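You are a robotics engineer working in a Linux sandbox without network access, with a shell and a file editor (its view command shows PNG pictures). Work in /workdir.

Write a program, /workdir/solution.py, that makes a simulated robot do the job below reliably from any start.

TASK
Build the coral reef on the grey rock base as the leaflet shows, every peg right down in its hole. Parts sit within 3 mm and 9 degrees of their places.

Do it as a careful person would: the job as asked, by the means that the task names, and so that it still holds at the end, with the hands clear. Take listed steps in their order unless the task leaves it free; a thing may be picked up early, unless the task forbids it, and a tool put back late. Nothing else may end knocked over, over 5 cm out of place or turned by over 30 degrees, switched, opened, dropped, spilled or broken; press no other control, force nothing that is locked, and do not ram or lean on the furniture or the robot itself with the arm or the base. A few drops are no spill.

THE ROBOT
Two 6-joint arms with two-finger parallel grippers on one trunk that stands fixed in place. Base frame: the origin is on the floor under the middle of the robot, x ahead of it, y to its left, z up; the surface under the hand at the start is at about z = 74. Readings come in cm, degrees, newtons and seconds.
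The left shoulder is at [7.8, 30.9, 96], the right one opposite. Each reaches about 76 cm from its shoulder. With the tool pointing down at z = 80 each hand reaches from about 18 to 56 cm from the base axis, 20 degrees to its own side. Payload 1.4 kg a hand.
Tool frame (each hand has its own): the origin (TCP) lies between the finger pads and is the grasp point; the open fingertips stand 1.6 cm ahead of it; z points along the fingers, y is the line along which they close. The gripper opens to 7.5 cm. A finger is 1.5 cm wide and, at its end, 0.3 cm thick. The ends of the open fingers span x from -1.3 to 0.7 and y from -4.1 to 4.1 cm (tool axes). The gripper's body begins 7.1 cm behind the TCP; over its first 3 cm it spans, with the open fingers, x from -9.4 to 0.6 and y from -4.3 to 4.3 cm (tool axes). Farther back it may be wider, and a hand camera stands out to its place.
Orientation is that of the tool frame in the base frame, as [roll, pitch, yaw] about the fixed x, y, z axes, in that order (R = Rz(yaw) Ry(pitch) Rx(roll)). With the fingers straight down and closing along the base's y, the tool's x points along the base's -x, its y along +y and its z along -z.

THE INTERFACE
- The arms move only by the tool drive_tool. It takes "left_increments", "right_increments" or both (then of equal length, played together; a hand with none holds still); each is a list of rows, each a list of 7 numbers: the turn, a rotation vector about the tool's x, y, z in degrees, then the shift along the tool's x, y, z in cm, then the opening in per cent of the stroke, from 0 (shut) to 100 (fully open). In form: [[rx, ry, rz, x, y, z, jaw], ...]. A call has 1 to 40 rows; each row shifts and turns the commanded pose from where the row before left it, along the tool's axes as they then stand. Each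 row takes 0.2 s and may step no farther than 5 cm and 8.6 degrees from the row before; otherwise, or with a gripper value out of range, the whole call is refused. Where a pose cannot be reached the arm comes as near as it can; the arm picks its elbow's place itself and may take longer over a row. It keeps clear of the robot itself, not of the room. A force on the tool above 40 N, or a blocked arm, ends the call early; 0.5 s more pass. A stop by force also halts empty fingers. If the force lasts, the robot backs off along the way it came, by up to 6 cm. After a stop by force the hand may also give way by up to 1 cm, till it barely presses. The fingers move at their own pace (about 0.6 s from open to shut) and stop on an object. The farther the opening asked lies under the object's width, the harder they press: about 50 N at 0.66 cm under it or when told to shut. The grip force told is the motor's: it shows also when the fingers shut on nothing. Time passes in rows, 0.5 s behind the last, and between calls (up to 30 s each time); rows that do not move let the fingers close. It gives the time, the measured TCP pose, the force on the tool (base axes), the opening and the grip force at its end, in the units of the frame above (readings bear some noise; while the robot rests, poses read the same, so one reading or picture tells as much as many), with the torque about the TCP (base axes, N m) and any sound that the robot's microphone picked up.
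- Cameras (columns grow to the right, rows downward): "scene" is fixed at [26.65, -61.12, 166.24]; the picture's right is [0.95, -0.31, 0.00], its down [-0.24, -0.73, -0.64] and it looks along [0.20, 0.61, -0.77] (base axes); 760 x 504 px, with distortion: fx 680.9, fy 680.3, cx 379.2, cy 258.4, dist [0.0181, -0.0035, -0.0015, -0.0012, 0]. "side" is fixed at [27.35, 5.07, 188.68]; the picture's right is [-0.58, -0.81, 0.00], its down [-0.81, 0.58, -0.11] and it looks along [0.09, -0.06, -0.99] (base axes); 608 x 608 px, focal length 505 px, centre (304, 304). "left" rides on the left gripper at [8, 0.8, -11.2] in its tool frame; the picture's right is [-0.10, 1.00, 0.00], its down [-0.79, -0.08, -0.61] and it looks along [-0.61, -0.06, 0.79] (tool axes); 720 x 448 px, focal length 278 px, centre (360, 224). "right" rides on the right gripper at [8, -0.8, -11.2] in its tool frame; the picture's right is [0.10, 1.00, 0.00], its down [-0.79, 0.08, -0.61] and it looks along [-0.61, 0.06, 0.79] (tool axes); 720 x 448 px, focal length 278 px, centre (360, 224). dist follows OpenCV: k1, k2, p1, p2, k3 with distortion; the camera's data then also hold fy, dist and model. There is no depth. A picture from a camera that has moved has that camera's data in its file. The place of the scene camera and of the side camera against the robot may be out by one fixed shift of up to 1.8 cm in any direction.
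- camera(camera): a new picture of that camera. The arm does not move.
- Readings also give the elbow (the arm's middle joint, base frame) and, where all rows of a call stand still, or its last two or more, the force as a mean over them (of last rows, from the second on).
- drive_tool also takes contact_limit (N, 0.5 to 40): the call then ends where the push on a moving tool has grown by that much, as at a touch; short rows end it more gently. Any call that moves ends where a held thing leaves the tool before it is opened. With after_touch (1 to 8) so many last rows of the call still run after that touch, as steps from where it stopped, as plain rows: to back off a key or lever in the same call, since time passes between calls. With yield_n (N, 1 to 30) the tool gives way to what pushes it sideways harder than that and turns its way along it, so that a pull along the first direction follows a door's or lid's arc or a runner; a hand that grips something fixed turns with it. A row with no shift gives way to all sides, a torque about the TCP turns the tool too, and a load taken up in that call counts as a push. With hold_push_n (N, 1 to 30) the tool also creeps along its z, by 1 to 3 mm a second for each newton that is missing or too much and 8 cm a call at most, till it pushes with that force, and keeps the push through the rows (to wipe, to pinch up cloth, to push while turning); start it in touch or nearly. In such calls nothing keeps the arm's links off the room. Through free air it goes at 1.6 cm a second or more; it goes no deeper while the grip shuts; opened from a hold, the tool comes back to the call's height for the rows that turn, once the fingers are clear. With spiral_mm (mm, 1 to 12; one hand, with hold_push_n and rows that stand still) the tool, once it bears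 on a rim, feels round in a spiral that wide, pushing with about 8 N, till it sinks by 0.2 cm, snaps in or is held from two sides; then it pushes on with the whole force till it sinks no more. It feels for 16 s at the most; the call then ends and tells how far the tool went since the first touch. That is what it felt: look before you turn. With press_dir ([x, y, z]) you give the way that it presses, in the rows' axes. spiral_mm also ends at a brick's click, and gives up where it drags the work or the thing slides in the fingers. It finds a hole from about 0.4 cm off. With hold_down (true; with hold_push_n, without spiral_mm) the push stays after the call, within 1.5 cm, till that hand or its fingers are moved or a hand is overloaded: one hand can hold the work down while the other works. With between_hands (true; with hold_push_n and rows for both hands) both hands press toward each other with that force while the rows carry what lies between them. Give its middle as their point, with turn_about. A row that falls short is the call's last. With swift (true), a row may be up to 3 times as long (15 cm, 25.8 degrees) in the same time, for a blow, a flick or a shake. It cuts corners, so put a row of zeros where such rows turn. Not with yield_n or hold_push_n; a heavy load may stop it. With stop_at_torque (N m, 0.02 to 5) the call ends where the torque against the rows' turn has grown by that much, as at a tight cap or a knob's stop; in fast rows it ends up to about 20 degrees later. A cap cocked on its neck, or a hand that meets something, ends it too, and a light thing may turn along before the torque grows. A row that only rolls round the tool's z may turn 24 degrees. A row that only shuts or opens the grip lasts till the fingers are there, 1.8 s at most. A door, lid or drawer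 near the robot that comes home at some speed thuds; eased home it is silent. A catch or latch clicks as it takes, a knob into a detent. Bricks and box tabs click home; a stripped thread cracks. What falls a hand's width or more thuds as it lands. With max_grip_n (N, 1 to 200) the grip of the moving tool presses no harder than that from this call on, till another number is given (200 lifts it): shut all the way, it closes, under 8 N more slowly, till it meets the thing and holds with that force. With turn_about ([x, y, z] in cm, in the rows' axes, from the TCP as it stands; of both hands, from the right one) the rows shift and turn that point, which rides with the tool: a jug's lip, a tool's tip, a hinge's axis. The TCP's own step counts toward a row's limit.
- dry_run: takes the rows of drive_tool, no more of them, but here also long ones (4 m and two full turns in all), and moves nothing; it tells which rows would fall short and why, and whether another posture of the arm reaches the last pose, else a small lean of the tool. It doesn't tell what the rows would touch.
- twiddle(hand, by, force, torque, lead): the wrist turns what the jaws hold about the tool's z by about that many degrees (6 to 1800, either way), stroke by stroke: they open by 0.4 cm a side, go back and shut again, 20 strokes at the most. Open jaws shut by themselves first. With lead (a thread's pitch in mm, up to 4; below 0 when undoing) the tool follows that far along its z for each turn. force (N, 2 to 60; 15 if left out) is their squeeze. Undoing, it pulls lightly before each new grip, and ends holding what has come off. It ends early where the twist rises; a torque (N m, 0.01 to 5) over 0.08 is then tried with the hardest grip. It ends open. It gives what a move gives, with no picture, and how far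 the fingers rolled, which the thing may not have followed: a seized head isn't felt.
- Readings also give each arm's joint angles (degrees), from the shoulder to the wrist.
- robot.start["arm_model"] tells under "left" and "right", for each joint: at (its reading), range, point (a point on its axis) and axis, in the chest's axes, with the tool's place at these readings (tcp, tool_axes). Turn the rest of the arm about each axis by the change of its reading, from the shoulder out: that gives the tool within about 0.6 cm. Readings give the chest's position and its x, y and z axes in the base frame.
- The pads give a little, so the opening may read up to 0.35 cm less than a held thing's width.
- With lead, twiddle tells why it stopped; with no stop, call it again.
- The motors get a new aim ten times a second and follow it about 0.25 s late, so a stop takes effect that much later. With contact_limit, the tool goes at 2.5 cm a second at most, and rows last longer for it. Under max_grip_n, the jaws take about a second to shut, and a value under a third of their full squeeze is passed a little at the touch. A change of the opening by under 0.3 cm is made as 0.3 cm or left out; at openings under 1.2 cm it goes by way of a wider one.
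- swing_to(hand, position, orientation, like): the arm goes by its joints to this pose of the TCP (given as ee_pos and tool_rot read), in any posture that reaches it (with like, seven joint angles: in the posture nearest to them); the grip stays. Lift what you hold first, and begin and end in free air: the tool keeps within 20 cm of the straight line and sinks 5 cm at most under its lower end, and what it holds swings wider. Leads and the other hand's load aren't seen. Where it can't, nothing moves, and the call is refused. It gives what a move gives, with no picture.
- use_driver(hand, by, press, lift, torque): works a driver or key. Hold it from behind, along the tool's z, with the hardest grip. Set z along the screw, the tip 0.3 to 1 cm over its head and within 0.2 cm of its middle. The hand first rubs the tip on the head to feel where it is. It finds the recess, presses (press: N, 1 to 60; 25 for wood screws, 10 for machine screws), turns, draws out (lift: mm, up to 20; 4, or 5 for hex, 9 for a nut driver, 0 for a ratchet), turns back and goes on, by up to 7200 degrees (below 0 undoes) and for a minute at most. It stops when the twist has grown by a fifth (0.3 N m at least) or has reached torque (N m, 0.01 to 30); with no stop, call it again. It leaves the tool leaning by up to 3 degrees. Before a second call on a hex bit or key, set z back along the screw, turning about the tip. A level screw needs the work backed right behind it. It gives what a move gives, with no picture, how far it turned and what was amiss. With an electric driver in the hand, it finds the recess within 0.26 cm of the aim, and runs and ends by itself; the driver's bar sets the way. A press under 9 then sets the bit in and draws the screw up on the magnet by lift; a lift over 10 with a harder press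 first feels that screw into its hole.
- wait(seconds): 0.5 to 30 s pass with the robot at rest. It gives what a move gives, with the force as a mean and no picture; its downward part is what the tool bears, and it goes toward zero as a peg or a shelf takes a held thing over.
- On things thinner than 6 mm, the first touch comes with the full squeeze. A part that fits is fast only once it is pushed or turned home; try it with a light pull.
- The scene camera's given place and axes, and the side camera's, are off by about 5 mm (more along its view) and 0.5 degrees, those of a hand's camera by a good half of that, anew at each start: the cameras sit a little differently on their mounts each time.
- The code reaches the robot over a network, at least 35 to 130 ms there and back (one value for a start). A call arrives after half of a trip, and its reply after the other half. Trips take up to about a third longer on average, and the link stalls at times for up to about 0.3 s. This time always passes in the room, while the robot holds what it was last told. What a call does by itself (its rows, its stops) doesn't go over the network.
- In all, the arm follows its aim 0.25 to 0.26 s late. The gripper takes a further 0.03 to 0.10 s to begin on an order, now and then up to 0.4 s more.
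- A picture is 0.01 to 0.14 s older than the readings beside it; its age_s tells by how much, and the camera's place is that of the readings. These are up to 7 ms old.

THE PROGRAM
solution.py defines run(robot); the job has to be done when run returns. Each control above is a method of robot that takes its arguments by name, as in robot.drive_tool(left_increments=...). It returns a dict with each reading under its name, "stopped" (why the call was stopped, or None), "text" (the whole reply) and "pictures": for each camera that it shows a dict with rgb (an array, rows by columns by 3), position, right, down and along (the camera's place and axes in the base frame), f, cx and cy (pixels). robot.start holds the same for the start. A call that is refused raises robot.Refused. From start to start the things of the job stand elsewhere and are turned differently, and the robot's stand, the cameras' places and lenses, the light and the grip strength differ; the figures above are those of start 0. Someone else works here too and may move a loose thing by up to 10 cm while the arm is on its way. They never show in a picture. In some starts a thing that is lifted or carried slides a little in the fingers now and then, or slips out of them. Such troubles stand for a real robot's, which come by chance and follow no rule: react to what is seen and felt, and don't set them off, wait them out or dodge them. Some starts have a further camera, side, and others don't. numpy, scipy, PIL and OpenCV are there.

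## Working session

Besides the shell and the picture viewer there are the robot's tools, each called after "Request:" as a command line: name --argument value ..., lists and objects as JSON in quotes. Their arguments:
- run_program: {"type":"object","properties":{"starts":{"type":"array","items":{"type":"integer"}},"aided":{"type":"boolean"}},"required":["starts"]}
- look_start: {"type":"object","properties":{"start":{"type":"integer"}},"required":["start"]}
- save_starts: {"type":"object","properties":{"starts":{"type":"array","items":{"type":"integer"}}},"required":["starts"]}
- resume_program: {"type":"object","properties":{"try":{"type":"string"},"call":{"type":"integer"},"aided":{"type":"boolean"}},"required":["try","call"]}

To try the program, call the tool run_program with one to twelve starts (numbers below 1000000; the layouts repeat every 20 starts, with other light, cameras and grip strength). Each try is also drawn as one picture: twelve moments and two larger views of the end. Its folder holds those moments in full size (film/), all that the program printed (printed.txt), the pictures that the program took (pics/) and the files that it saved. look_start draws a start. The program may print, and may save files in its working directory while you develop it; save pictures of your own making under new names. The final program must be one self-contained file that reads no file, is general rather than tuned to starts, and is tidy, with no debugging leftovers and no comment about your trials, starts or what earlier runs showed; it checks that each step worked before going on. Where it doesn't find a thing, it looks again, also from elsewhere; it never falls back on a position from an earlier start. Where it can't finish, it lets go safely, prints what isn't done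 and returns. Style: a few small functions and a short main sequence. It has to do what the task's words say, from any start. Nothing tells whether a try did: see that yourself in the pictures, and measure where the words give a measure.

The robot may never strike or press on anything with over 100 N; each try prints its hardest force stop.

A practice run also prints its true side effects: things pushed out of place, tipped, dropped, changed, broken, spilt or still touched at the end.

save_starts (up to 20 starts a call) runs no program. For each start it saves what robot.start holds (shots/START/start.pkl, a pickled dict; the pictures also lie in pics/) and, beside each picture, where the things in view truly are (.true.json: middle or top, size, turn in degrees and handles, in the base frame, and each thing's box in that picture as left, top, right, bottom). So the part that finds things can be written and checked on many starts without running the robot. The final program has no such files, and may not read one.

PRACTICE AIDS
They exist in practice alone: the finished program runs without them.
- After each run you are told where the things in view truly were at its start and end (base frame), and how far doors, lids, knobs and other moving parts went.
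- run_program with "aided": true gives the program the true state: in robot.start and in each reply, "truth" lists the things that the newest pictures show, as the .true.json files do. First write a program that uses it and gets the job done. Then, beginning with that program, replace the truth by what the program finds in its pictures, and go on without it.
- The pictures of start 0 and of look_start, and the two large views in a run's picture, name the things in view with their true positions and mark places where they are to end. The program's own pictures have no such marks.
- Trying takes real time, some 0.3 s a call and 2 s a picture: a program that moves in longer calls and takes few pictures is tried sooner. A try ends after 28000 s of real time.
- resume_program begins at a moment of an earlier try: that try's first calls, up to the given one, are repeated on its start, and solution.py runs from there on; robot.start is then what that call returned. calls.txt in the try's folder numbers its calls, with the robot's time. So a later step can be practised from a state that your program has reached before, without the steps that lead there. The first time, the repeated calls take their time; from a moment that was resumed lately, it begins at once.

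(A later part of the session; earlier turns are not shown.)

View /workdir/v/a.png

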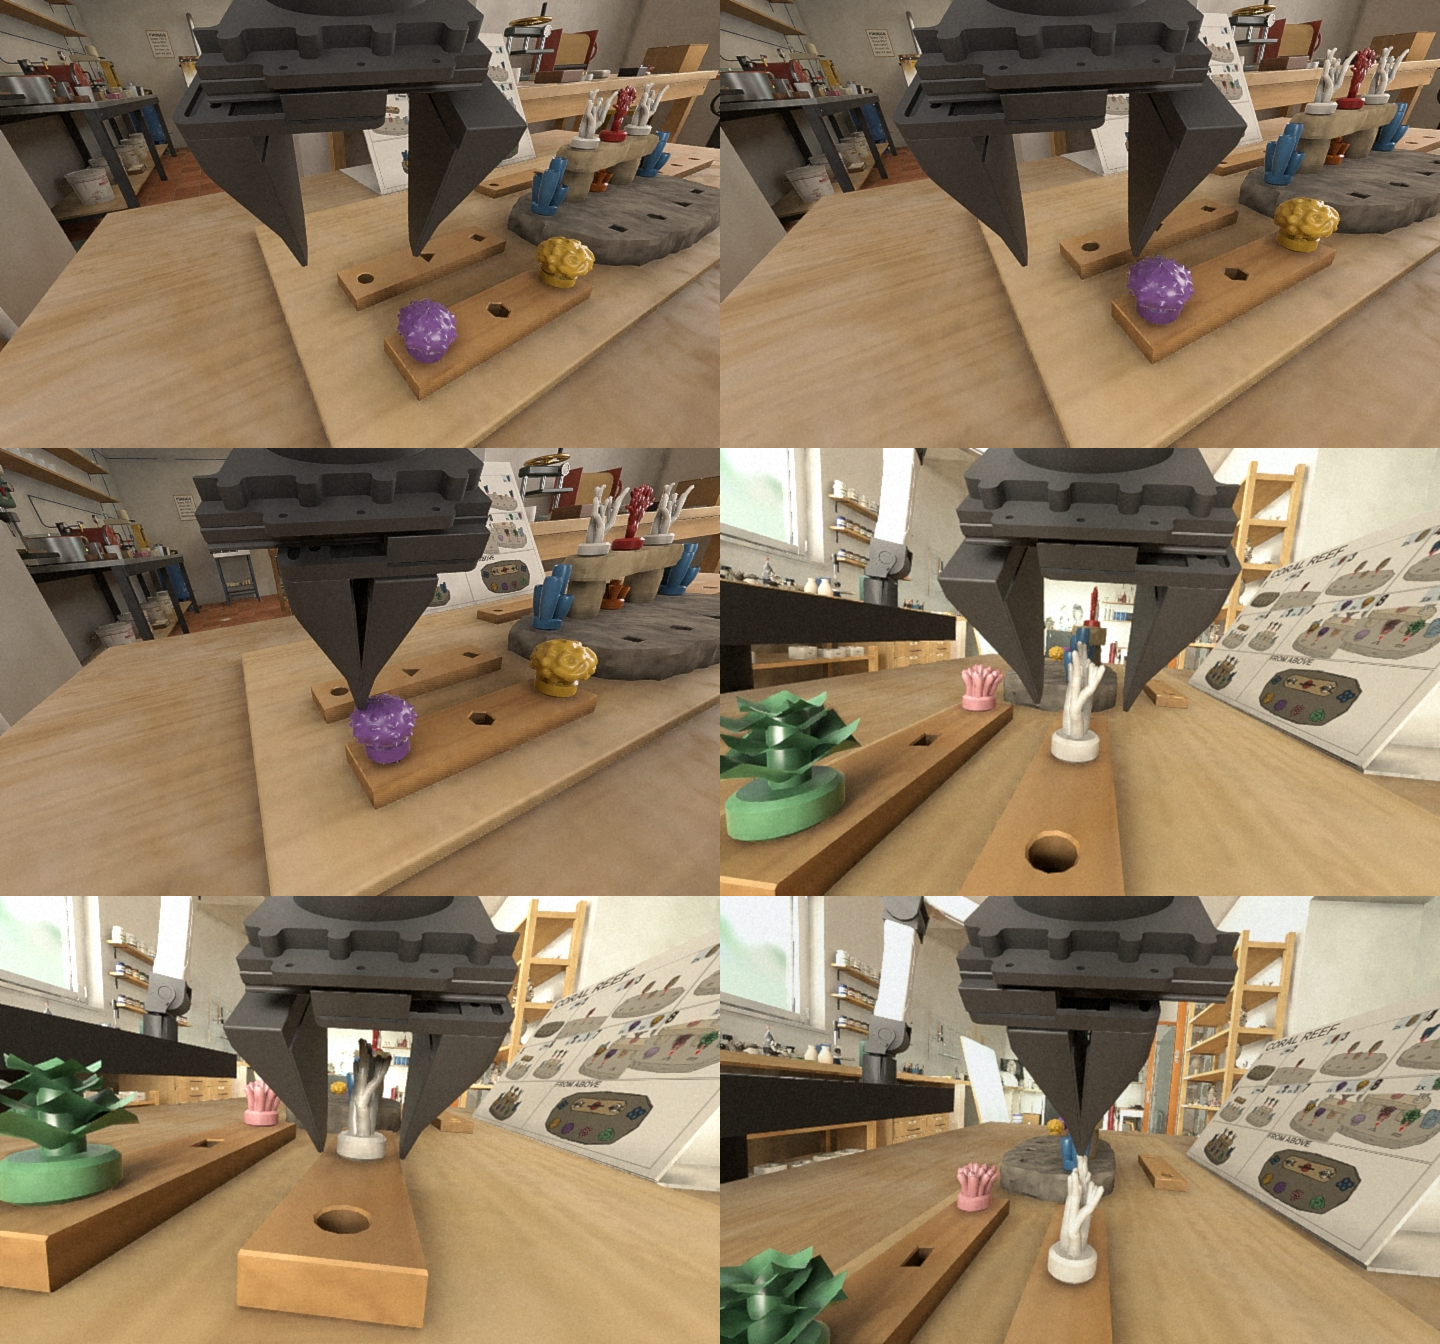

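```bash
cd /workdir && ls && cat mk.sh && wc -l src/*.py dbg.py exp7.py
```

```text
ba1.pkl
ba1.py
dbg.py
exp1.py
exp2.py
exp3.py
exp4.py
exp5.py
exp6.py
exp7.py
explib.py
fing.py
fing2.py
geo.py
kin.py
mk.sh
mont.py
off.py
pics
runs
shots
show.py
solution.py
src
start0
t1.py
t10.py
t11.py
t2.py
t3.py
t4.py
t5.py
t6.py
t7.py
t8.py
t9.py
tab.py
v
cat src/[a-z]_*.py dbg.py $1 > solution.py
   66 src/a_geom.py
  146 src/b_vision.py
  151 src/c_kit.py
  166 src/d_arm.py
  117 src/e_plan.py
   34 dbg.py
   78 exp7.py
  758 total
```

```bash
cd /workdir && cat src/a_geom.py src/b_vision.py src/c_kit.py
```

```text
from itertools import product

import cv2
import numpy as np
from scipy.spatial.distance import cdist
from scipy.spatial.transform import Rotation

UP = np.array([0.0, 0.0, 1.0])


# ---------------------------------------------------------------- poses (cm, 4 x 4 matrices)

def turn(vector):
    return Rotation.from_rotvec(vector).as_matrix()


def turn_vector(matrix):
    return Rotation.from_matrix(matrix[:3, :3]).as_rotvec()


def pose(place=(0, 0, 0), axes=np.eye(3)):
    matrix = np.eye(4)
    matrix[:3, :3], matrix[:3, 3] = axes, place
    return matrix


def flat(x, y, z=0.0, yaw=0.0):
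    return pose((x, y, z), turn(np.radians(yaw) * UP))


def inverse(matrix):
    return pose(-matrix[:3, :3].T @ matrix[:3, 3], matrix[:3, :3].T)


def carry(matrix, points):
    return np.asarray(points, float) @ matrix[:3, :3].T + matrix[:3, 3]


def nudged(matrix, step):
    """The pose turned about its own origin by step[:3] and shifted by step[3:], in the outer axes."""
    return pose(matrix[:3, 3] + step[3:], turn(step[:3]) @ matrix[:3, :3])


def step_to(start, end):
    return np.r_[turn_vector(end[:3, :3] @ start[:3, :3].T), end[:3, 3] - start[:3, 3]]


def raised(matrix, height):
    return pose((0, 0, height)) @ matrix


def tool_axes(heading, tilt, side=0.0):
    """Fingers down, tilted towards a heading, then rolled about the tool's x."""
    heading, tilt, side = np.radians([heading, tilt, side])
    return turn([0, 0, heading]) @ turn([0, np.pi - tilt, 0]) @ turn([side, 0, 0])


def spread(degrees, cm):
    """Covariance of a step (turn, shift) with these standard deviations."""
    return np.diag(np.r_[np.radians(degrees) * np.ones(3), cm * np.ones(3)] ** 2)


def unit(vectors):
    return vectors / np.maximum(np.linalg.norm(vectors, axis=-1, keepdims=True), 1e-9)


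# ---------------------------------------------------------------- fitting outlines to pictures
# An outline is an array with one row a point: place (3), outward direction (3), direction along
# the edge (3) and the mix of log red, green and blue that rises outward across the edge (3).

class View:
    """A picture with its camera."""

    def __init__(self, picture):
        self.rgb = picture["rgb"]
        self.log = np.log(self.rgb.astype(np.float32) + 20)
        axes = np.array([picture["right"], picture["down"], picture["along"]]).T
        self.pose = pose(picture["position"], Rotation.from_matrix(axes).as_matrix())
        self.focal = np.array([picture["f"], picture.get("fy", picture["f"])])
        self.centre = np.array([picture["cx"], picture["cy"]]) - 0.5
        self.k1 = picture.get("dist", [0])[0]
        self.clear = np.ones(self.rgb.shape[:2], np.uint8)
        self.slopes = {}

    def pixels(self, points):
        local = carry(inverse(self.pose), points)
        ray = local[..., :2] / np.maximum(local[..., 2:], 0.5)
        return ray * (1 + self.k1 * (ray ** 2).sum(-1, keepdims=True)) * self.focal + self.centre

    def on_level(self, pixels, height):
        ray = (np.asarray(pixels, float) - self.centre) / self.focal
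        ray = ray / (1 + self.k1 * (ray ** 2).sum(-1, keepdims=True))
        ray = np.c_[ray, np.ones(len(ray))] @ self.pose[:3, :3].T
        return self.pose[:3, 3] + ray * (height - self.pose[2, 3]) / np.minimum(ray[:, 2:], -0.01)

    def shows(self, points):
        at = np.rint(self.pixels(points)).astype(int)
        size = np.array(self.clear.shape[::-1])
        inside = ((at > 3) & (at < size - 4)).all(1) & (carry(inverse(self.pose), points)[:, 2] > 2)
        at = np.clip(at, 0, size - 1)
        return inside & (self.clear[at[:, 1], at[:, 0]] > 0)

    def slope(self, blur):
        if blur not in self.slopes:
            soft = cv2.GaussianBlur(self.log, (0, 0), blur)
            self.slopes[blur] = [g * np.float32(2.5 * blur) for g in np.gradient(soft, axis=(1, 0))]
        return self.slopes[blur]

    def trace(self, edges, about):
        """Pixels of an outline, their normals, and how they move when the outline is nudged about a point."""
        points = edges[:, :3]
        at = self.pixels(points)
        rate = np.stack([(self.pixels(points + 0.01 * axis) - at) / 0.01 for axis in np.eye(3)], -1)
        normal = unit(np.einsum("nij,nj->ni", rate, edges[:, 6:9]))[:, ::-1] * [1, -1]
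        normal *= np.sign(np.einsum("ni,nij,nj->n", normal, rate, edges[:, 3:6]))[:, None]
        return at, normal, np.concatenate([np.cross((points - about)[:, None], rate), rate], -1)

    def find_edges(self, at, normal, mix, reach):
        """How far along each normal the edge lies, and how strong it is."""
        steps = np.arange(-reach - 1, reach + 1.1, 0.5)
        line = at[:, None] + normal[:, None] * steps[:, None]
        across = (normal[:, ::-1] * [1, -1])[:, None]
        level = np.einsum("nsc,nc->ns", sum(sample(self.log, line + k * across) for k in (-1, 0, 1)) / 3, mix)
        rise, steps = level[:, 2:] - level[:, :-2], steps[1:-1]
        best = (rise * np.exp(-0.5 * (steps / (reach + 0.5)) ** 2))[:, 1:-1].argmax(1) + 1
        before, peak, after = (rise[np.arange(len(at)), best + k] for k in (-1, 0, 1))
        finer = np.clip(0.5 * (before - after) / np.minimum(before - 2 * peak + after, -1e-9), -1, 1)
        return steps[best] + 0.5 * finer, peak * (peak >= before) * (peak >= after)


def Sight(camera):
    """What a hand camera at this pose would show."""
    right, down, along, position = camera[:3].T
    view = View(dict(rgb=np.zeros((448, 720, 1)), position=position, right=right, down=down, along=along,
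                     f=278, cx=360, cy=224))
    view.clear[215:, 150:570] = 0
    return view


def sample(image, pixels):
    return cv2.remap(image, pixels.astype(np.float32), None, cv2.INTER_LINEAR, borderMode=cv2.BORDER_REPLICATE)


def moved(matrix, edges):
    axes = matrix[:3, :3].T
    return np.c_[carry(matrix, edges[:, :3]), edges[:, 3:6] @ axes, edges[:, 6:9] @ axes, edges[:, 9:]]


def outline(points, outward, along, mix):
    points = np.asarray(points, float)
    return np.hstack([points] + [np.broadcast_to(part, points.shape) for part in (outward, along, mix)])


def line(start, end, outward, mix, count):
    start, end = np.array(start, float), np.array(end, float)
    share = (np.arange(count)[:, None] + 1) / (count + 1)
    return outline(start + share * (end - start), outward, unit(end - start), mix)


def rough_step(sights, about, cover):
    """The nudge, out of many drawn from its covariance, that lays the outlines best on edges."""
    traces = []
    for view, edges in sights:
        edges = edges[::1 + len(edges) // 160]
        traces.append((view, edges[:, 9:], *view.trace(edges, about)))
    scatter = max(np.median(np.einsum("nij,jk,nik->n", rate, cover, rate)) for *_, rate in traces) ** 0.5
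    root, rng = np.linalg.cholesky(cover), np.random.default_rng(0)
    draws = 1.3 * rng.normal(size=(int(np.clip(150 * scatter ** 2, 1500, 16000)), 6))
    for blur in (3.0, 2.0, 1.4, 1.0):
        score = -0.6 * (draws ** 2).sum(1)
        for view, mix, at, normal, rate in traces:
            where = at + (draws @ root.T @ rate.reshape(-1, 6).T).reshape(len(draws), -1, 2)
            rise = sum(np.einsum("dnc,nc->dn", sample(slope, where), (mix * normal[:, [k]]).astype(np.float32))
                       for k, slope in enumerate(view.slope(blur)))
            score += np.tanh(np.maximum(rise, -0.05) / 0.4).sum(1)
        best = draws[np.argsort(-score)[:40]]
        draws = np.vstack([best, np.repeat(best, 30, 0) + rng.normal(size=(1200, 6)) * min(0.5, 0.7 * blur / scatter)])
    return root @ best[0]


def fit(views, edges_in, guess, cover, rough=True):
    """Fits a thing's pose to pictures; edges_in(view, pose) gives the outline that a view should show.

    Returns the pose, its covariance, the number of outline points found and their share of all.
    """
    found, left, hits, total = guess, cover, 0, 0
    for reach in (None, 3, 2, 2, 1.5)[not rough:]:
        sights = [(view, edges) for view in views if len(edges := edges_in(view, found))]
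        if not sights:
            return guess, cover, 0, 0.0
        if reach is None:
            found = nudged(found, rough_step(sights, found[:3, 3], cover))
            continue
        rows, gaps, strong = [], [], []
        for view, edges in sights:
            at, normal, rate = view.trace(edges, found[:3, 3])
            gap, strength = view.find_edges(at, normal, edges[:, 9:], reach)
            rows.append(np.einsum("ni,nij->nj", normal, rate))
            gaps.append(gap)
            strong.append(np.clip((strength - 0.03) / 0.15, 0, 1))
        rows, gaps, strong = np.vstack(rows), np.concatenate(gaps), np.concatenate(strong)
        step, prior = np.zeros(6), np.linalg.inv(cover)
        for _ in range(4):
            miss = gaps - rows @ step
            weight = strong / (1 + (miss / (0.4 * reach)) ** 2) ** 2 / 0.8 ** 2
            left = np.linalg.inv(prior + rows.T * weight @ rows)
            step = left @ (rows.T * weight @ gaps + prior @ step_to(found, guess))
        found = nudged(found, step)
        hits, total = int(((abs(miss) < 0.9) & (strong > 0)).sum()), len(gaps)
    return found, left, hits, hits / total


# ---------------------------------------------------------------- the kit
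# Board and base have their origin under the base's middle, with x towards the leaflet and z from the floor.
# A part has its origin where its peg begins.

BOARD_TOP, RACK_TOP, BASE_TOP = 75.2, 76.6, 78.0
PILLAR, LEDGE, PEG, COLLAR, CHAMFER = 4.2, 2.2, 1.2, 1.3, 0.1
HOLES = {"round": [0.73] * 16, "square": [0.63] * 4, "triangle": [0.52] * 3, "hexagon": [0.70] * 6,
         "slot": [0.425, 0.95] * 2}
LEDGE_HOLES = [("hexagon", 6.0), ("slot", 0.0), ("hexagon", -6.0)]
DARK, RACK_WOOD = np.full(3, 1 / 3), np.array([-2.5, 1.0, 1.5])

# kind: peg, height, half depth, half width, height of the fingertips' grip, headings of the hand that suit it
ANY, EDGEWISE = range(-90, 91, 15), (-105, -90, -75, 75, 90, 105)
KINDS = {
    "cup coral": ("triangle", 3.2, 1.4, 1.4, 1.05, ANY),
    "rock pillar": ("square", PILLAR, 1.8, 1.8, 1.5, ANY),
    "tube sponge": ("round", 6.0, 1.7, 1.8, 1.05, ANY),
    "rock ledge": ("round", LEDGE, 2.2, 8.4, 0.7, (-90, 90)),
    "sea fan": ("slot", 6.2, 0.6, 2.6, 1.05, EDGEWISE),
    "staghorn coral": ("hexagon", 6.2, 1.2, 1.9, 1.05, EDGEWISE),
    "sea urchin": ("hexagon", 3.4, 1.9, 1.9, 1.3, ANY),
    "brain coral": ("square", 3.9, 1.9, 1.9, 1.5, ANY),
    "plate coral": ("slot", 4.0, 1.8, 1.9, 1.3, ANY),
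    "sea anemone": ("triangle", 3.7, 1.8, 1.8, 1.3, ANY),
}
# In the leaflet's order: kind, seat in the racks (x, y, turn), place on the base (x, y, height over it)
LEAFLET = [
    ("cup coral", (3.7, 27.5, 30), (3.2, 0, 0)),
    ("rock pillar", (3.7, 20.5, 15), (3.2, 5.5, 0)),
    ("rock pillar", (3.7, -20.5, -30), (3.2, -5.5, 0)),
    ("tube sponge", (3.7, 34.5, -15), (2.4, 11.8, 0)),
    ("tube sponge", (3.7, -34.5, 0), (2.4, -11.8, 0)),
    ("rock ledge", (14.2, 0, 0), (3.2, 0, PILLAR)),
    ("sea fan", (-4.8, -27.5, 10), (3.2, 0, PILLAR + LEDGE)),
    ("staghorn coral", (-4.8, 27.5, 25), (3.2, 6.0, PILLAR + LEDGE)),
    ("staghorn coral", (3.7, -27.5, 15), (3.2, -6.0, PILLAR + LEDGE)),
    ("sea urchin", (-4.8, 34.5, -20), (-4.5, 3.1, 0)),
    ("brain coral", (-4.8, 20.5, 0), (-3.8, 9.3, 0)),
    ("sea anemone", (-4.8, -20.5, -25), (-4.5, -3.1, 0)),
    ("plate coral", (-4.8, -34.5, 20), (-3.8, -9.3, 0)),
]


def polygon(shape, inset=0.0):
    """Corners of a hole's or peg's section, counter-clockwise."""
    sides = np.array(HOLES[shape]) - inset
    angle = np.pi + 2 * np.pi * np.arange(len(sides)) / len(sides)
    normals = np.c_[np.cos(angle), np.sin(angle)]
    return np.array([np.linalg.solve(normals[[i - 1, i]], sides[[i - 1, i]]) for i in range(len(sides))])


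def rim(shape, height, mix, inset=0.0):
    corners = np.c_[polygon(shape, inset), np.full(len(HOLES[shape]), height)]
    return np.vstack([line(a, b, unit(np.cross(b - a, UP)), mix, max(1, 20 // len(corners)))
                      for a, b in zip(corners, np.roll(corners, -1, 0))])


def hole_edges(shape, place, eye):
    """The dark opening ends at the chamfer's lower edge, or at its upper edge where that hides it."""
    edges = moved(place, rim(shape, -CHAMFER, DARK))
    up, outward = place[:3, 2], edges[:, 3:6]
    hidden = ((eye - edges[:, :3]) * (up - outward)).sum(1) < 0
    edges[hidden, :3] += CHAMFER * (outward[hidden] + up)
    return edges


def rack_edges(place, length, eye):
    edges = []
    for outward, half, other, count in (((1, 0, 0), 2.1, length / 2, 16), ((0, 1, 0), length / 2, 2.1, 4)):
        for normal in (np.array(outward), -np.array(outward)):
            facing = (carry(inverse(place), eye) - half * normal) @ normal > 0
            middle, span = half * normal + UP * (BOARD_TOP if facing else RACK_TOP), other * np.cross(UP, normal)
            edges.append(line(middle - span, middle + span, normal, RACK_WOOD, count))
    return moved(place, np.vstack(edges))


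def unhidden(edges, view, balls):
    """Those points of an outline that the view shows and that no ball (x, y, z, radius) covers."""
    edges = edges[view.shows(edges[:, :3])]
    if not len(balls) or not len(edges):
        return edges
    sight, to_ball = edges[:, :3] - view.pose[:3, 3], balls[:, :3] - view.pose[:3, 3]
    along = np.clip(sight @ to_ball.T / (sight ** 2).sum(1)[:, None], 0, 1)
    return edges[(np.linalg.norm(along[..., None] * sight[:, None] - to_ball, axis=2) > balls[:, 3]).all(1)]


class Part:
    def __init__(self, kind, seat, goal):
        self.kind = kind
        self.peg, self.height, self.depth, self.width, self.grip_height, self.headings = KINDS[kind]
        self.seat, self.goal = flat(*seat[:2], RACK_TOP, seat[2]), flat(*goal[:2], BASE_TOP + goal[2])
        self.state = "rack"
        self.pegs = [flat(0, 5.5), flat(0, -5.5)] if kind == "rock ledge" else [np.eye(4)]
        self.sockets = {"rock ledge": [(shape, flat(0, y, LEDGE)) for shape, y in LEDGE_HOLES],
                        "rock pillar": [("round", flat(0, 0, PILLAR))]}.get(kind, [])
        if kind == "rock ledge":
            self.shape = np.array([(x, y, 0.95, 1.15) for x in (-1.1, 0, 1.1) for y in np.linspace(-7.2, 7.2, 13)])
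        elif kind == "rock pillar":
            self.shape = np.array([(0, 0, z, 1.75) for z in (0.8, 1.6, 2.3)] + [
                (x, y, 3.4, 0.7) for x, y in polygon("hexagon", -0.15)])
        else:
            spare, radius = self.width - self.depth, self.depth
            self.shape = np.array([(0, 0, 0.3, COLLAR)] + [
                (0, y * min(1, z / 4), z, radius) for z in np.arange(self.height - 0.7 * radius, 1.2, -0.6 * radius)
                for y in np.linspace(-spare, spare, 1 + 2 * int(spare / radius + 0.6))[:None if spare > 0.5 else 1]])

    def balls(self, place):
        return np.c_[carry(place, self.shape[:, :3]), self.shape[:, 3]]

    def grasp(self, heading, tilt, side):
        """The tool's pose on the part, and how wide the fingers open for it."""
        axes = tool_axes(heading, tilt, side)
        width = 2 * np.hypot(max(self.depth, COLLAR) * axes[0, 1], min(self.width, 2.6) * axes[1, 1])
        return pose(self.grip_height * UP - axes[:, 2], axes), width + 1.8


class Kit:
    """Where the board, the base and the parts are."""

    def __init__(self, board):
        self.board, self.base = board, board.copy()
        self.parts = [Part(*row) for row in LEAFLET]

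    def standing(self):
        return [(part, self.board @ part.seat if part.state == "rack" else self.base @ part.goal)
                for part in self.parts if part.state in ("rack", "built")]

    def balls(self, without=None):
        return np.vstack([part.balls(place) for part, place in self.standing() if part is not without])

    def floor(self, points):
        on_base = (abs(carry(inverse(self.base), points)[:, :2]) < (8.3, 15.3)).all(1)
        return np.where(on_base, BASE_TOP, RACK_TOP)

    def open_holes(self):
        """Shape and place of every hole that has no peg in it."""
        holes = [(part.peg, self.base @ part.goal) for part in self.parts if part.goal[2, 3] == BASE_TOP]
        holes += [(part.peg, self.board @ part.seat @ peg) for part in self.parts for peg in part.pegs]
        holes += [(shape, place @ socket) for part, place in self.standing() for shape, socket in part.sockets]
        pegs = np.array([(place @ peg)[:3, 3] for part, place in self.standing() for peg in part.pegs])
        return [hole for hole in holes if np.linalg.norm(pegs - hole[1][:3, 3], axis=1).min() > 1]

    def edges(self, view, balls):
        """The outlines of the racks and the open holes that a view shows between the balls."""
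        eye = view.pose[:3, 3]
        edges = [rack_edges(self.board @ flat(x, y), 17.9, eye) for x in (3.7, -4.8) for y in (27.5, -27.5)]
        edges += [hole_edges(shape, place, eye) for shape, place in self.open_holes()
                  if unit(eye - place[:3, 3])[2] > 0.17]
        return unhidden(np.vstack(edges), view, balls)
```

```bash
cd /workdir && cat src/d_arm.py src/e_plan.py
```

```text
# ---------------------------------------------------------------- the arms

JOINTS = [0, 1, 3, 4, 5, 6]
FINGER = np.array([(1.05, 5.32, -4.47), (1.01, 4.23, -1.76), (1.01, 3.74, 0.91),
                   (1.18, 3.57, 1.06), (-0.34, 3.53, 0.65), (-3.74, 3.69, -3.42)])
# What the readings miss: joint offsets, play, sag under the hand's weight, a shift of the whole arm
ERROR_SIZES = np.r_[np.radians([1.0, 1.5, 1.5, 2.0, 1.2, 1.0]), np.radians([0.12, 0.06, 0.06, 0.2, 0.3, 0.3]),
                    np.radians([0, 0.02, 0.03, 0.06, 0.06, 0.05]), 0.8, 0.8, 0.4]


def finger_edges(width=7.5):
    outward = [(0, 1, 0), (0, 1, 0), (1, 0, 1), (0, -1, 0), (0, -1, 0)]
    corners = FINGER - (0, 3.75 - width / 2, 0)
    edges = np.vstack([line(a, b, way, (0.6, 0.4, 0), count)
                       for a, b, way, count in zip(corners, corners[1:], outward, (8, 8, 0, 4, 10))])
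    return np.vstack([edges, moved(np.diag([1.0, -1, 1, 1]), edges)])


class Chain:
    """An arm's joints as the robot describes them."""

    def __init__(self, start, hand):
        model, chest = start["arm_model"][hand], np.array(start["chest position"])
        self.rest, self.limits = (np.radians(model[key])[JOINTS] for key in ("at", "range"))
        self.points, self.axes = np.array(model["point"])[JOINTS] + chest, unit(np.array(model["axis"])[JOINTS])
        self.tool = pose(model["tcp"] + chest, Rotation.from_matrix(np.transpose(model["tool_axes"])).as_matrix())

    def forward(self, angles):
        """The tool's pose, and a point on and the direction of each joint's axis."""
        link, points, axes = np.eye(4), [], []
        for point, axis, spin in zip(self.points, self.axes, turn(self.axes * (angles - self.rest)[:, None])):
            points.append(carry(link, point))
            axes.append(link[:3, :3] @ axis)
            link = link @ pose(point - spin @ point, spin)
        return link @ self.tool, np.array(points), np.array(axes)

    def solve(self, target, angles):
        """Joint angles for a pose, and how far they fall short of it."""
        weights = np.r_[10, 10, 10, 1, 1, 1]
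        for _ in range(40):
            tool, points, axes = self.forward(angles)
            gap = weights * step_to(tool, target)
            if np.linalg.norm(gap) < 0.002:
                break
            rate = np.c_[10 * axes, np.cross(axes, tool[:3, 3] - points)].T
            step = rate.T @ np.linalg.solve(rate @ rate.T + 0.1 * np.eye(6), gap)
            angles = np.clip(angles + step * min(1, 0.25 / abs(step).max()), *self.limits.T)
        return angles, np.linalg.norm(gap)

    def error(self, angles, errors):
        """What takes the tool from where it is read to where it is."""
        tool, points, axes = self.forward(angles)
        lever = (axes * np.cross(carry(tool, (-4.4, 0, -10)) - points, -UP)).sum(1)
        bent = self.forward(angles + errors[:6] + errors[6:12] + errors[12:18] * lever)[0]
        return pose(errors[18:]) @ bent @ inverse(tool)

    def unbend(self, target, angles, errors):
        return inverse(self.error(angles, errors)) @ target


class Arm:
    """One arm with its camera. Poses are true ones: the pictures teach it what its readings miss."""

    def __init__(self, robot, hand):
        self.robot, self.hand, self.side = robot, hand, 1 if hand == "left" else -1
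        self.chain = Chain(robot.start, hand)
        self.errors, self.doubt = np.zeros(21), np.diag(ERROR_SIZES ** 2)
        self.note(robot.start)
        self.aim, self.jaw, self.seen_at = self.reading, 100.0, self.angles()
        self.mount = self.told_mount = inverse(self.reading) @ View(robot.start["pictures"][hand]).pose
        self.part, self.held = None, None

    def note(self, reply):
        self.reply = reply
        axes = Rotation.from_euler("xyz", self.value("tool_rot"), degrees=True).as_matrix()
        self.reading = pose(self.value("ee_pos"), axes)

    def value(self, name):
        return self.reply[f"{self.hand}_{name}"]

    def angles(self):
        return np.radians(self.value("joint angles"))[JOINTS]

    def tool(self, errors=None):
        return self.chain.error(self.angles(), self.errors if errors is None else errors) @ self.reading

    def find_fingers(self, view):
        """The open fingers in a picture tell how the camera sits on the hand."""
        view.pose = self.mount
        found, _, _, share = fit([view], lambda _, at: moved(at, finger_edges()), np.eye(4), spread(0.3, 0.25))
        if share > 0.6:
            self.mount = inverse(found) @ self.mount
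        return share > 0.6

    def picture(self):
        view = View(self.robot.camera(camera=self.hand)["pictures"][self.hand])
        self.reading, view.pose = view.pose @ inverse(self.told_mount), self.mount
        finger = FINGER - (0, 3.75 - self.value("grip_width") / 2, 0)
        finger = np.vstack([finger, (-5.5, finger[-1, 1], -7), (1, finger[0, 1] + 1, -7)])
        body = [(1, -6, -6), (1, 6, -6), (-5.5, 6, -6), (-5.5, -6, -6), (1, -6, -10), (1, 6, -10)]
        for points in (finger, finger * (1, -1, 1), body):
            cv2.fillConvexPoly(view.clear, cv2.convexHull(view.pixels(points).astype(np.int32)), 0)
        view.clear = cv2.erode(view.clear, np.ones((9, 9), np.uint8))
        view.pose = self.tool() @ self.mount
        return view

    def locate(self, view, scenery):
        """Corrects the view's and the arm's pose by the outlines that scenery(view) gives."""
        travel = abs(self.angles() - self.seen_at)
        keep = np.r_[np.ones(6), np.exp(-travel / 0.005 - 0.2), np.ones(9)]
        drift = np.r_[np.full(6, travel.sum() * 0.002 ** 2), np.zeros(15)]
        self.errors, self.seen_at = keep * self.errors, self.angles()
        self.doubt = np.outer(keep, keep) * self.doubt + np.diag((1 - keep ** 2) * ERROR_SIZES ** 2 + drift)
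        tool = self.tool()
        rate = np.array([step_to(tool, self.tool(self.errors + 1e-5 * k)) / 1e-5 for k in np.eye(21)]).T
        cover = rate @ self.doubt @ rate.T + spread(0.03, 0.015)
        view.pose = tool @ self.mount
        edges, here = scenery(view), pose(tool[:3, 3])
        edges = moved(inverse(here), edges)
        found, left, hits, share = fit([view], lambda _, at: moved(at, edges), here, cover)
        if hits < 12 or share < 0.35:
            return False
        view.pose = here @ inverse(found) @ view.pose
        gain = self.doubt @ rate.T @ np.linalg.inv(cover)
        for _ in range(2):
            self.errors = self.errors + gain @ (step_to(tool, view.pose @ inverse(self.mount)) - step_to(tool, self.tool()))
        self.doubt = self.doubt - gain @ (cover - left) @ gain.T
        self.last = dict(hits=hits, share=share, step=step_to(tool, self.tool()), sd=np.sqrt(np.diag(cover)), left=np.sqrt(np.diag(left)), edges=edges, here=here)
        return True

    def as_read(self, target):
        """The reading at which the tool truly has this pose."""
        angles, _ = self.chain.solve(inverse(self.chain.error(self.angles(), self.errors)) @ target, self.angles())
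        return inverse(self.chain.error(angles, self.errors)) @ target

    def drive(self, aim, pace=3.0, rest=1, **options):
        """Eases the commanded pose straight to a new one; returns why the call was stopped, if it was."""
        shift, spin = aim[:3, 3] - self.aim[:3, 3], turn_vector(inverse(self.aim) @ aim)
        count = int(max(np.linalg.norm(shift), 33 * np.linalg.norm(spin)) / pace) + 1
        done = np.sin(np.linspace(0, np.pi / 2, count + 1)) ** 2
        rows = [[*np.degrees(spin * share), *(share * shift @ self.aim[:3, :3] @ turn(spin * before)), self.jaw]
                for before, share in zip(done, np.diff(done))] + [[0, 0, 0, 0, 0, 0, self.jaw]] * rest
        for first in range(0, len(rows), 40):
            increments = {f"{self.hand}_increments": np.array(rows[first:first + 40], float).tolist()}
            self.note(self.robot.drive_tool(**increments, **options))
            if self.reply["stopped"]:
                break
        self.aim = self.reading if self.reply["stopped"] else aim
        return self.reply["stopped"]

    def move(self, target, **options):
        return self.drive(self.as_read(target), **options)

    def settle(self, target, within=0.06, tries=5):
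        """Moves the command on until the soft joints have brought the tool to the pose."""
        for _ in range(tries):
            gap = step_to(self.tool(), target)
            if np.linalg.norm(gap[3:] * (1, 1, 0.6)) < within and np.linalg.norm(gap[:3]) < 0.012:
                return
            self.drive(nudged(self.aim, 0.8 * gap), pace=1.0)

    def grip(self, width, **options):
        self.jaw = float(np.clip(width / 7.5 * 100, 0, 100))
        return self.drive(self.aim, rest=2, **options)


# ---------------------------------------------------------------- choosing grips, viewpoints and ways

def hand_balls(width):
    """The fingers, the body and the camera on its stalk as balls in the tool frame."""
    balls = [(x, side * (width / 2 + radius), z, radius) for side in (-1, 1)
             for z, radius in ((1.3, 0.3), (0.8, 0.3), (0.2, 0.3), (-0.5, 0.35), (-1.2, 0.4), (-2, 0.5), (-3.2, 0.7),
                               (-4.5, 0.9), (-6, 0.9))
             for x in np.linspace(0.7 - radius, -0.5 - 0.75 * (1.3 - z) + radius, 5)]
    balls += [(x, y, -8.6, 1.5) for x in (-0.9, -3.2, -5.6, -7.9) for y in (-4, -2, 0, 2, 4)]
    balls += [(-4.4, 0, z, 3.5) for z in (-12, -16, -20)]
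    return np.array(balls + [(x, 0, -12.5, 0.9) for x in (0, 2, 4, 6)] + [(8.6, 0, -12, 2.0)])


def placed(matrix, balls):
    return np.c_[carry(matrix, balls[:, :3]), balls[:, 3]]


def arm_balls(arm, tool=None, angles=None):
    joints = arm.chain.forward(arm.angles() if angles is None else angles)[1]
    links = np.vstack([np.linspace(a, b, 5) for a, b in zip(joints[1:4], joints[2:5])])
    hand = placed(arm.tool() if tool is None else tool, hand_balls(arm.value("grip_width")))
    return np.vstack([hand, np.c_[links, np.full(len(links), 4.5)]])


def gap_between(balls, others):
    return (cdist(balls[:, :3], others[:, :3]) - balls[:, 3:] - others[:, 3]).min()


def clearance(kit, balls, without=None, floor_too=slice(None)):
    """The narrowest gap between some balls and the parts and the floor around."""
    over_floor = balls[:, 2] - balls[:, 3] - kit.floor(balls[:, :3])
    return min(gap_between(balls, kit.balls(without)), over_floor[floor_too].min())


def comfort(arm, poses):
    """How many degrees the joints stay clear of their stops and the elbow of being straight, and their last angles."""
    worst, angles = np.inf, np.radians([0, 30, 80, 40, 90, 0])
    for target in poses:
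        angles, short = arm.chain.solve(arm.chain.unbend(target, angles, arm.errors), angles)
        room = np.degrees([*(angles - arm.chain.limits[:, 0]), *(arm.chain.limits[:, 1] - angles)])
        worst = min(worst, room.min(), room[2] - 22, np.inf if short < 0.02 else -99)
        if worst < 0:
            break
    return worst, angles


def outlook(kit, camera, foot, balls):
    """A mark from 0 to 1 for what a camera sees of the kit and of a part's foot."""
    view = Sight(camera)
    return min(len(kit.edges(view, balls)), 100) / 200 + len(unhidden(foot, view, balls)) / len(foot) / 2


def grips(arms, kit, part, start, end):
    """Ways to take a part from one pose to another as (mark, arm, grasp, opening), the best first."""
    ways, others, foot = [], kit.balls(part), rim("round", 0, DARK, -0.6)
    for heading in part.headings:
        for tilt in range(10, 46, 5):
            for side in range(-18, 19, 3) if len(part.pegs) > 1 else [0]:
                grasp, opening = part.grasp(heading, tilt, side)
                hand = hand_balls(opening)
                gap = min(clearance(kit, placed(at @ grasp, hand), part, hand[:, 2] < -3) for at in (start, end))
                if gap > 0.3:
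                    askew = np.degrees(np.arccos(min(1, abs(grasp[0, 1])))) if len(part.pegs) > 1 else 0
                    mark = 2 * min(gap, 1.5) - ((tilt - 25) / 15) ** 2 - askew
                    ways += [(mark - abs(heading + 30 * arm.side) / 60, arm, grasp, opening, (heading, tilt, side, gap, askew))
                             for arm in arms]
    found = []
    for mark, arm, grasp, opening, info in sorted(ways, key=lambda way: -way[0]):
        if found and mark + 7 < max(way[0] for way in found):
            break
        room, _ = comfort(arm, [raised(at @ grasp, height) for at in (start, end) for height in (0, 8)])
        if room > 0:
            seen = sum(outlook(kit, at @ grasp @ arm.mount, moved(at, foot), others) for at in (start, end))
            found.append((mark + 3 * min(room / 25, 1) + 2 * seen, arm, grasp, opening, (*info, room, seen)))
    return sorted(found, key=lambda way: -way[0])


def viewpoints(arm, busy, kit, place):
    """Poses from which an arm sees, from the side, the foot of what the busy arm holds; the best first."""
    point, busy_balls = place[:3, 3], arm_balls(busy)
    sight = unit((point - (busy.tool() @ busy.mount)[:3, 3]) * (1, 1, 0))
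    foot = moved(place, np.vstack([rim("round", z, DARK, -0.6) for z in (0.2, -0.8)]))
    balls, ways = np.vstack([kit.balls(), busy_balls]), []
    for bearing, far, high, aside, tilt in product(range(-105, 106, 15), (24, 27, 31), (9, 13), (-35, 35), (22, 36)):
        towards = turn(np.radians(bearing) * UP)[:, 0]
        tool = pose(axes=tool_axes(bearing + aside, tilt))
        tool[:3, 3] = point - far * towards + high * UP - (tool @ arm.mount)[:3, 3]
        hand = placed(tool, hand_balls(7.5))
        if (gap := min(clearance(kit, hand) - 2.5, gap_between(hand, busy_balls) - 4)) > 0:
            mark = min(gap, 3) / 3 + 3 * min(abs(np.cross(sight, towards)[2]), 0.9) - far / 8 - high / 10
            ways.append((mark, tool, (bearing, far, high, aside, tilt, gap)))
    found = []
    for mark, tool, info in sorted(ways, key=lambda way: -way[0]):
        if found and mark + 6 < max(way[0] for way in found) + 0.5:
            break
        room, angles = comfort(arm, [tool])
        if room > 8 and gap_between(arm_balls(arm, tool, angles), busy_balls) > 3:
            seen = outlook(kit, tool @ arm.mount, foot, balls)
            found.append((mark + 6 * seen, tool, (*info, room, seen)))
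    return sorted(found, key=lambda way: -way[0])


def travel(arm, kit, target):
    """Takes the hand and its load to a pose: up, across above everything on the way, and down."""
    start, balls = arm.tool(), hand_balls(max(arm.value("grip_width"), arm.jaw * 0.075))
    if arm.part:
        pegs = [(*carry(arm.held @ peg, (0, 0, -0.5)), 0.9) for peg in arm.part.pegs]
        balls = np.vstack([balls, arm.part.balls(arm.held), pegs])
    for level in np.arange(min(start[2, 3], target[2, 3]), 110):
        first, last = (raised(end, max(0, level - end[2, 3])) for end in (start, target))
        way = [nudged(first, share * step_to(first, last)) for share in np.linspace(0, 1, 16)]
        if min(clearance(kit, placed(tool, balls)) for tool in way) > 1.8:
            break
    stops = [stop for stop, end in ((first, start), (last, target)) if stop[2, 3] > end[2, 3] + 0.3]
    for stop in stops + [target]:
        if why := arm.move(stop, rest=2 if stop is target else 0):
            return why
```

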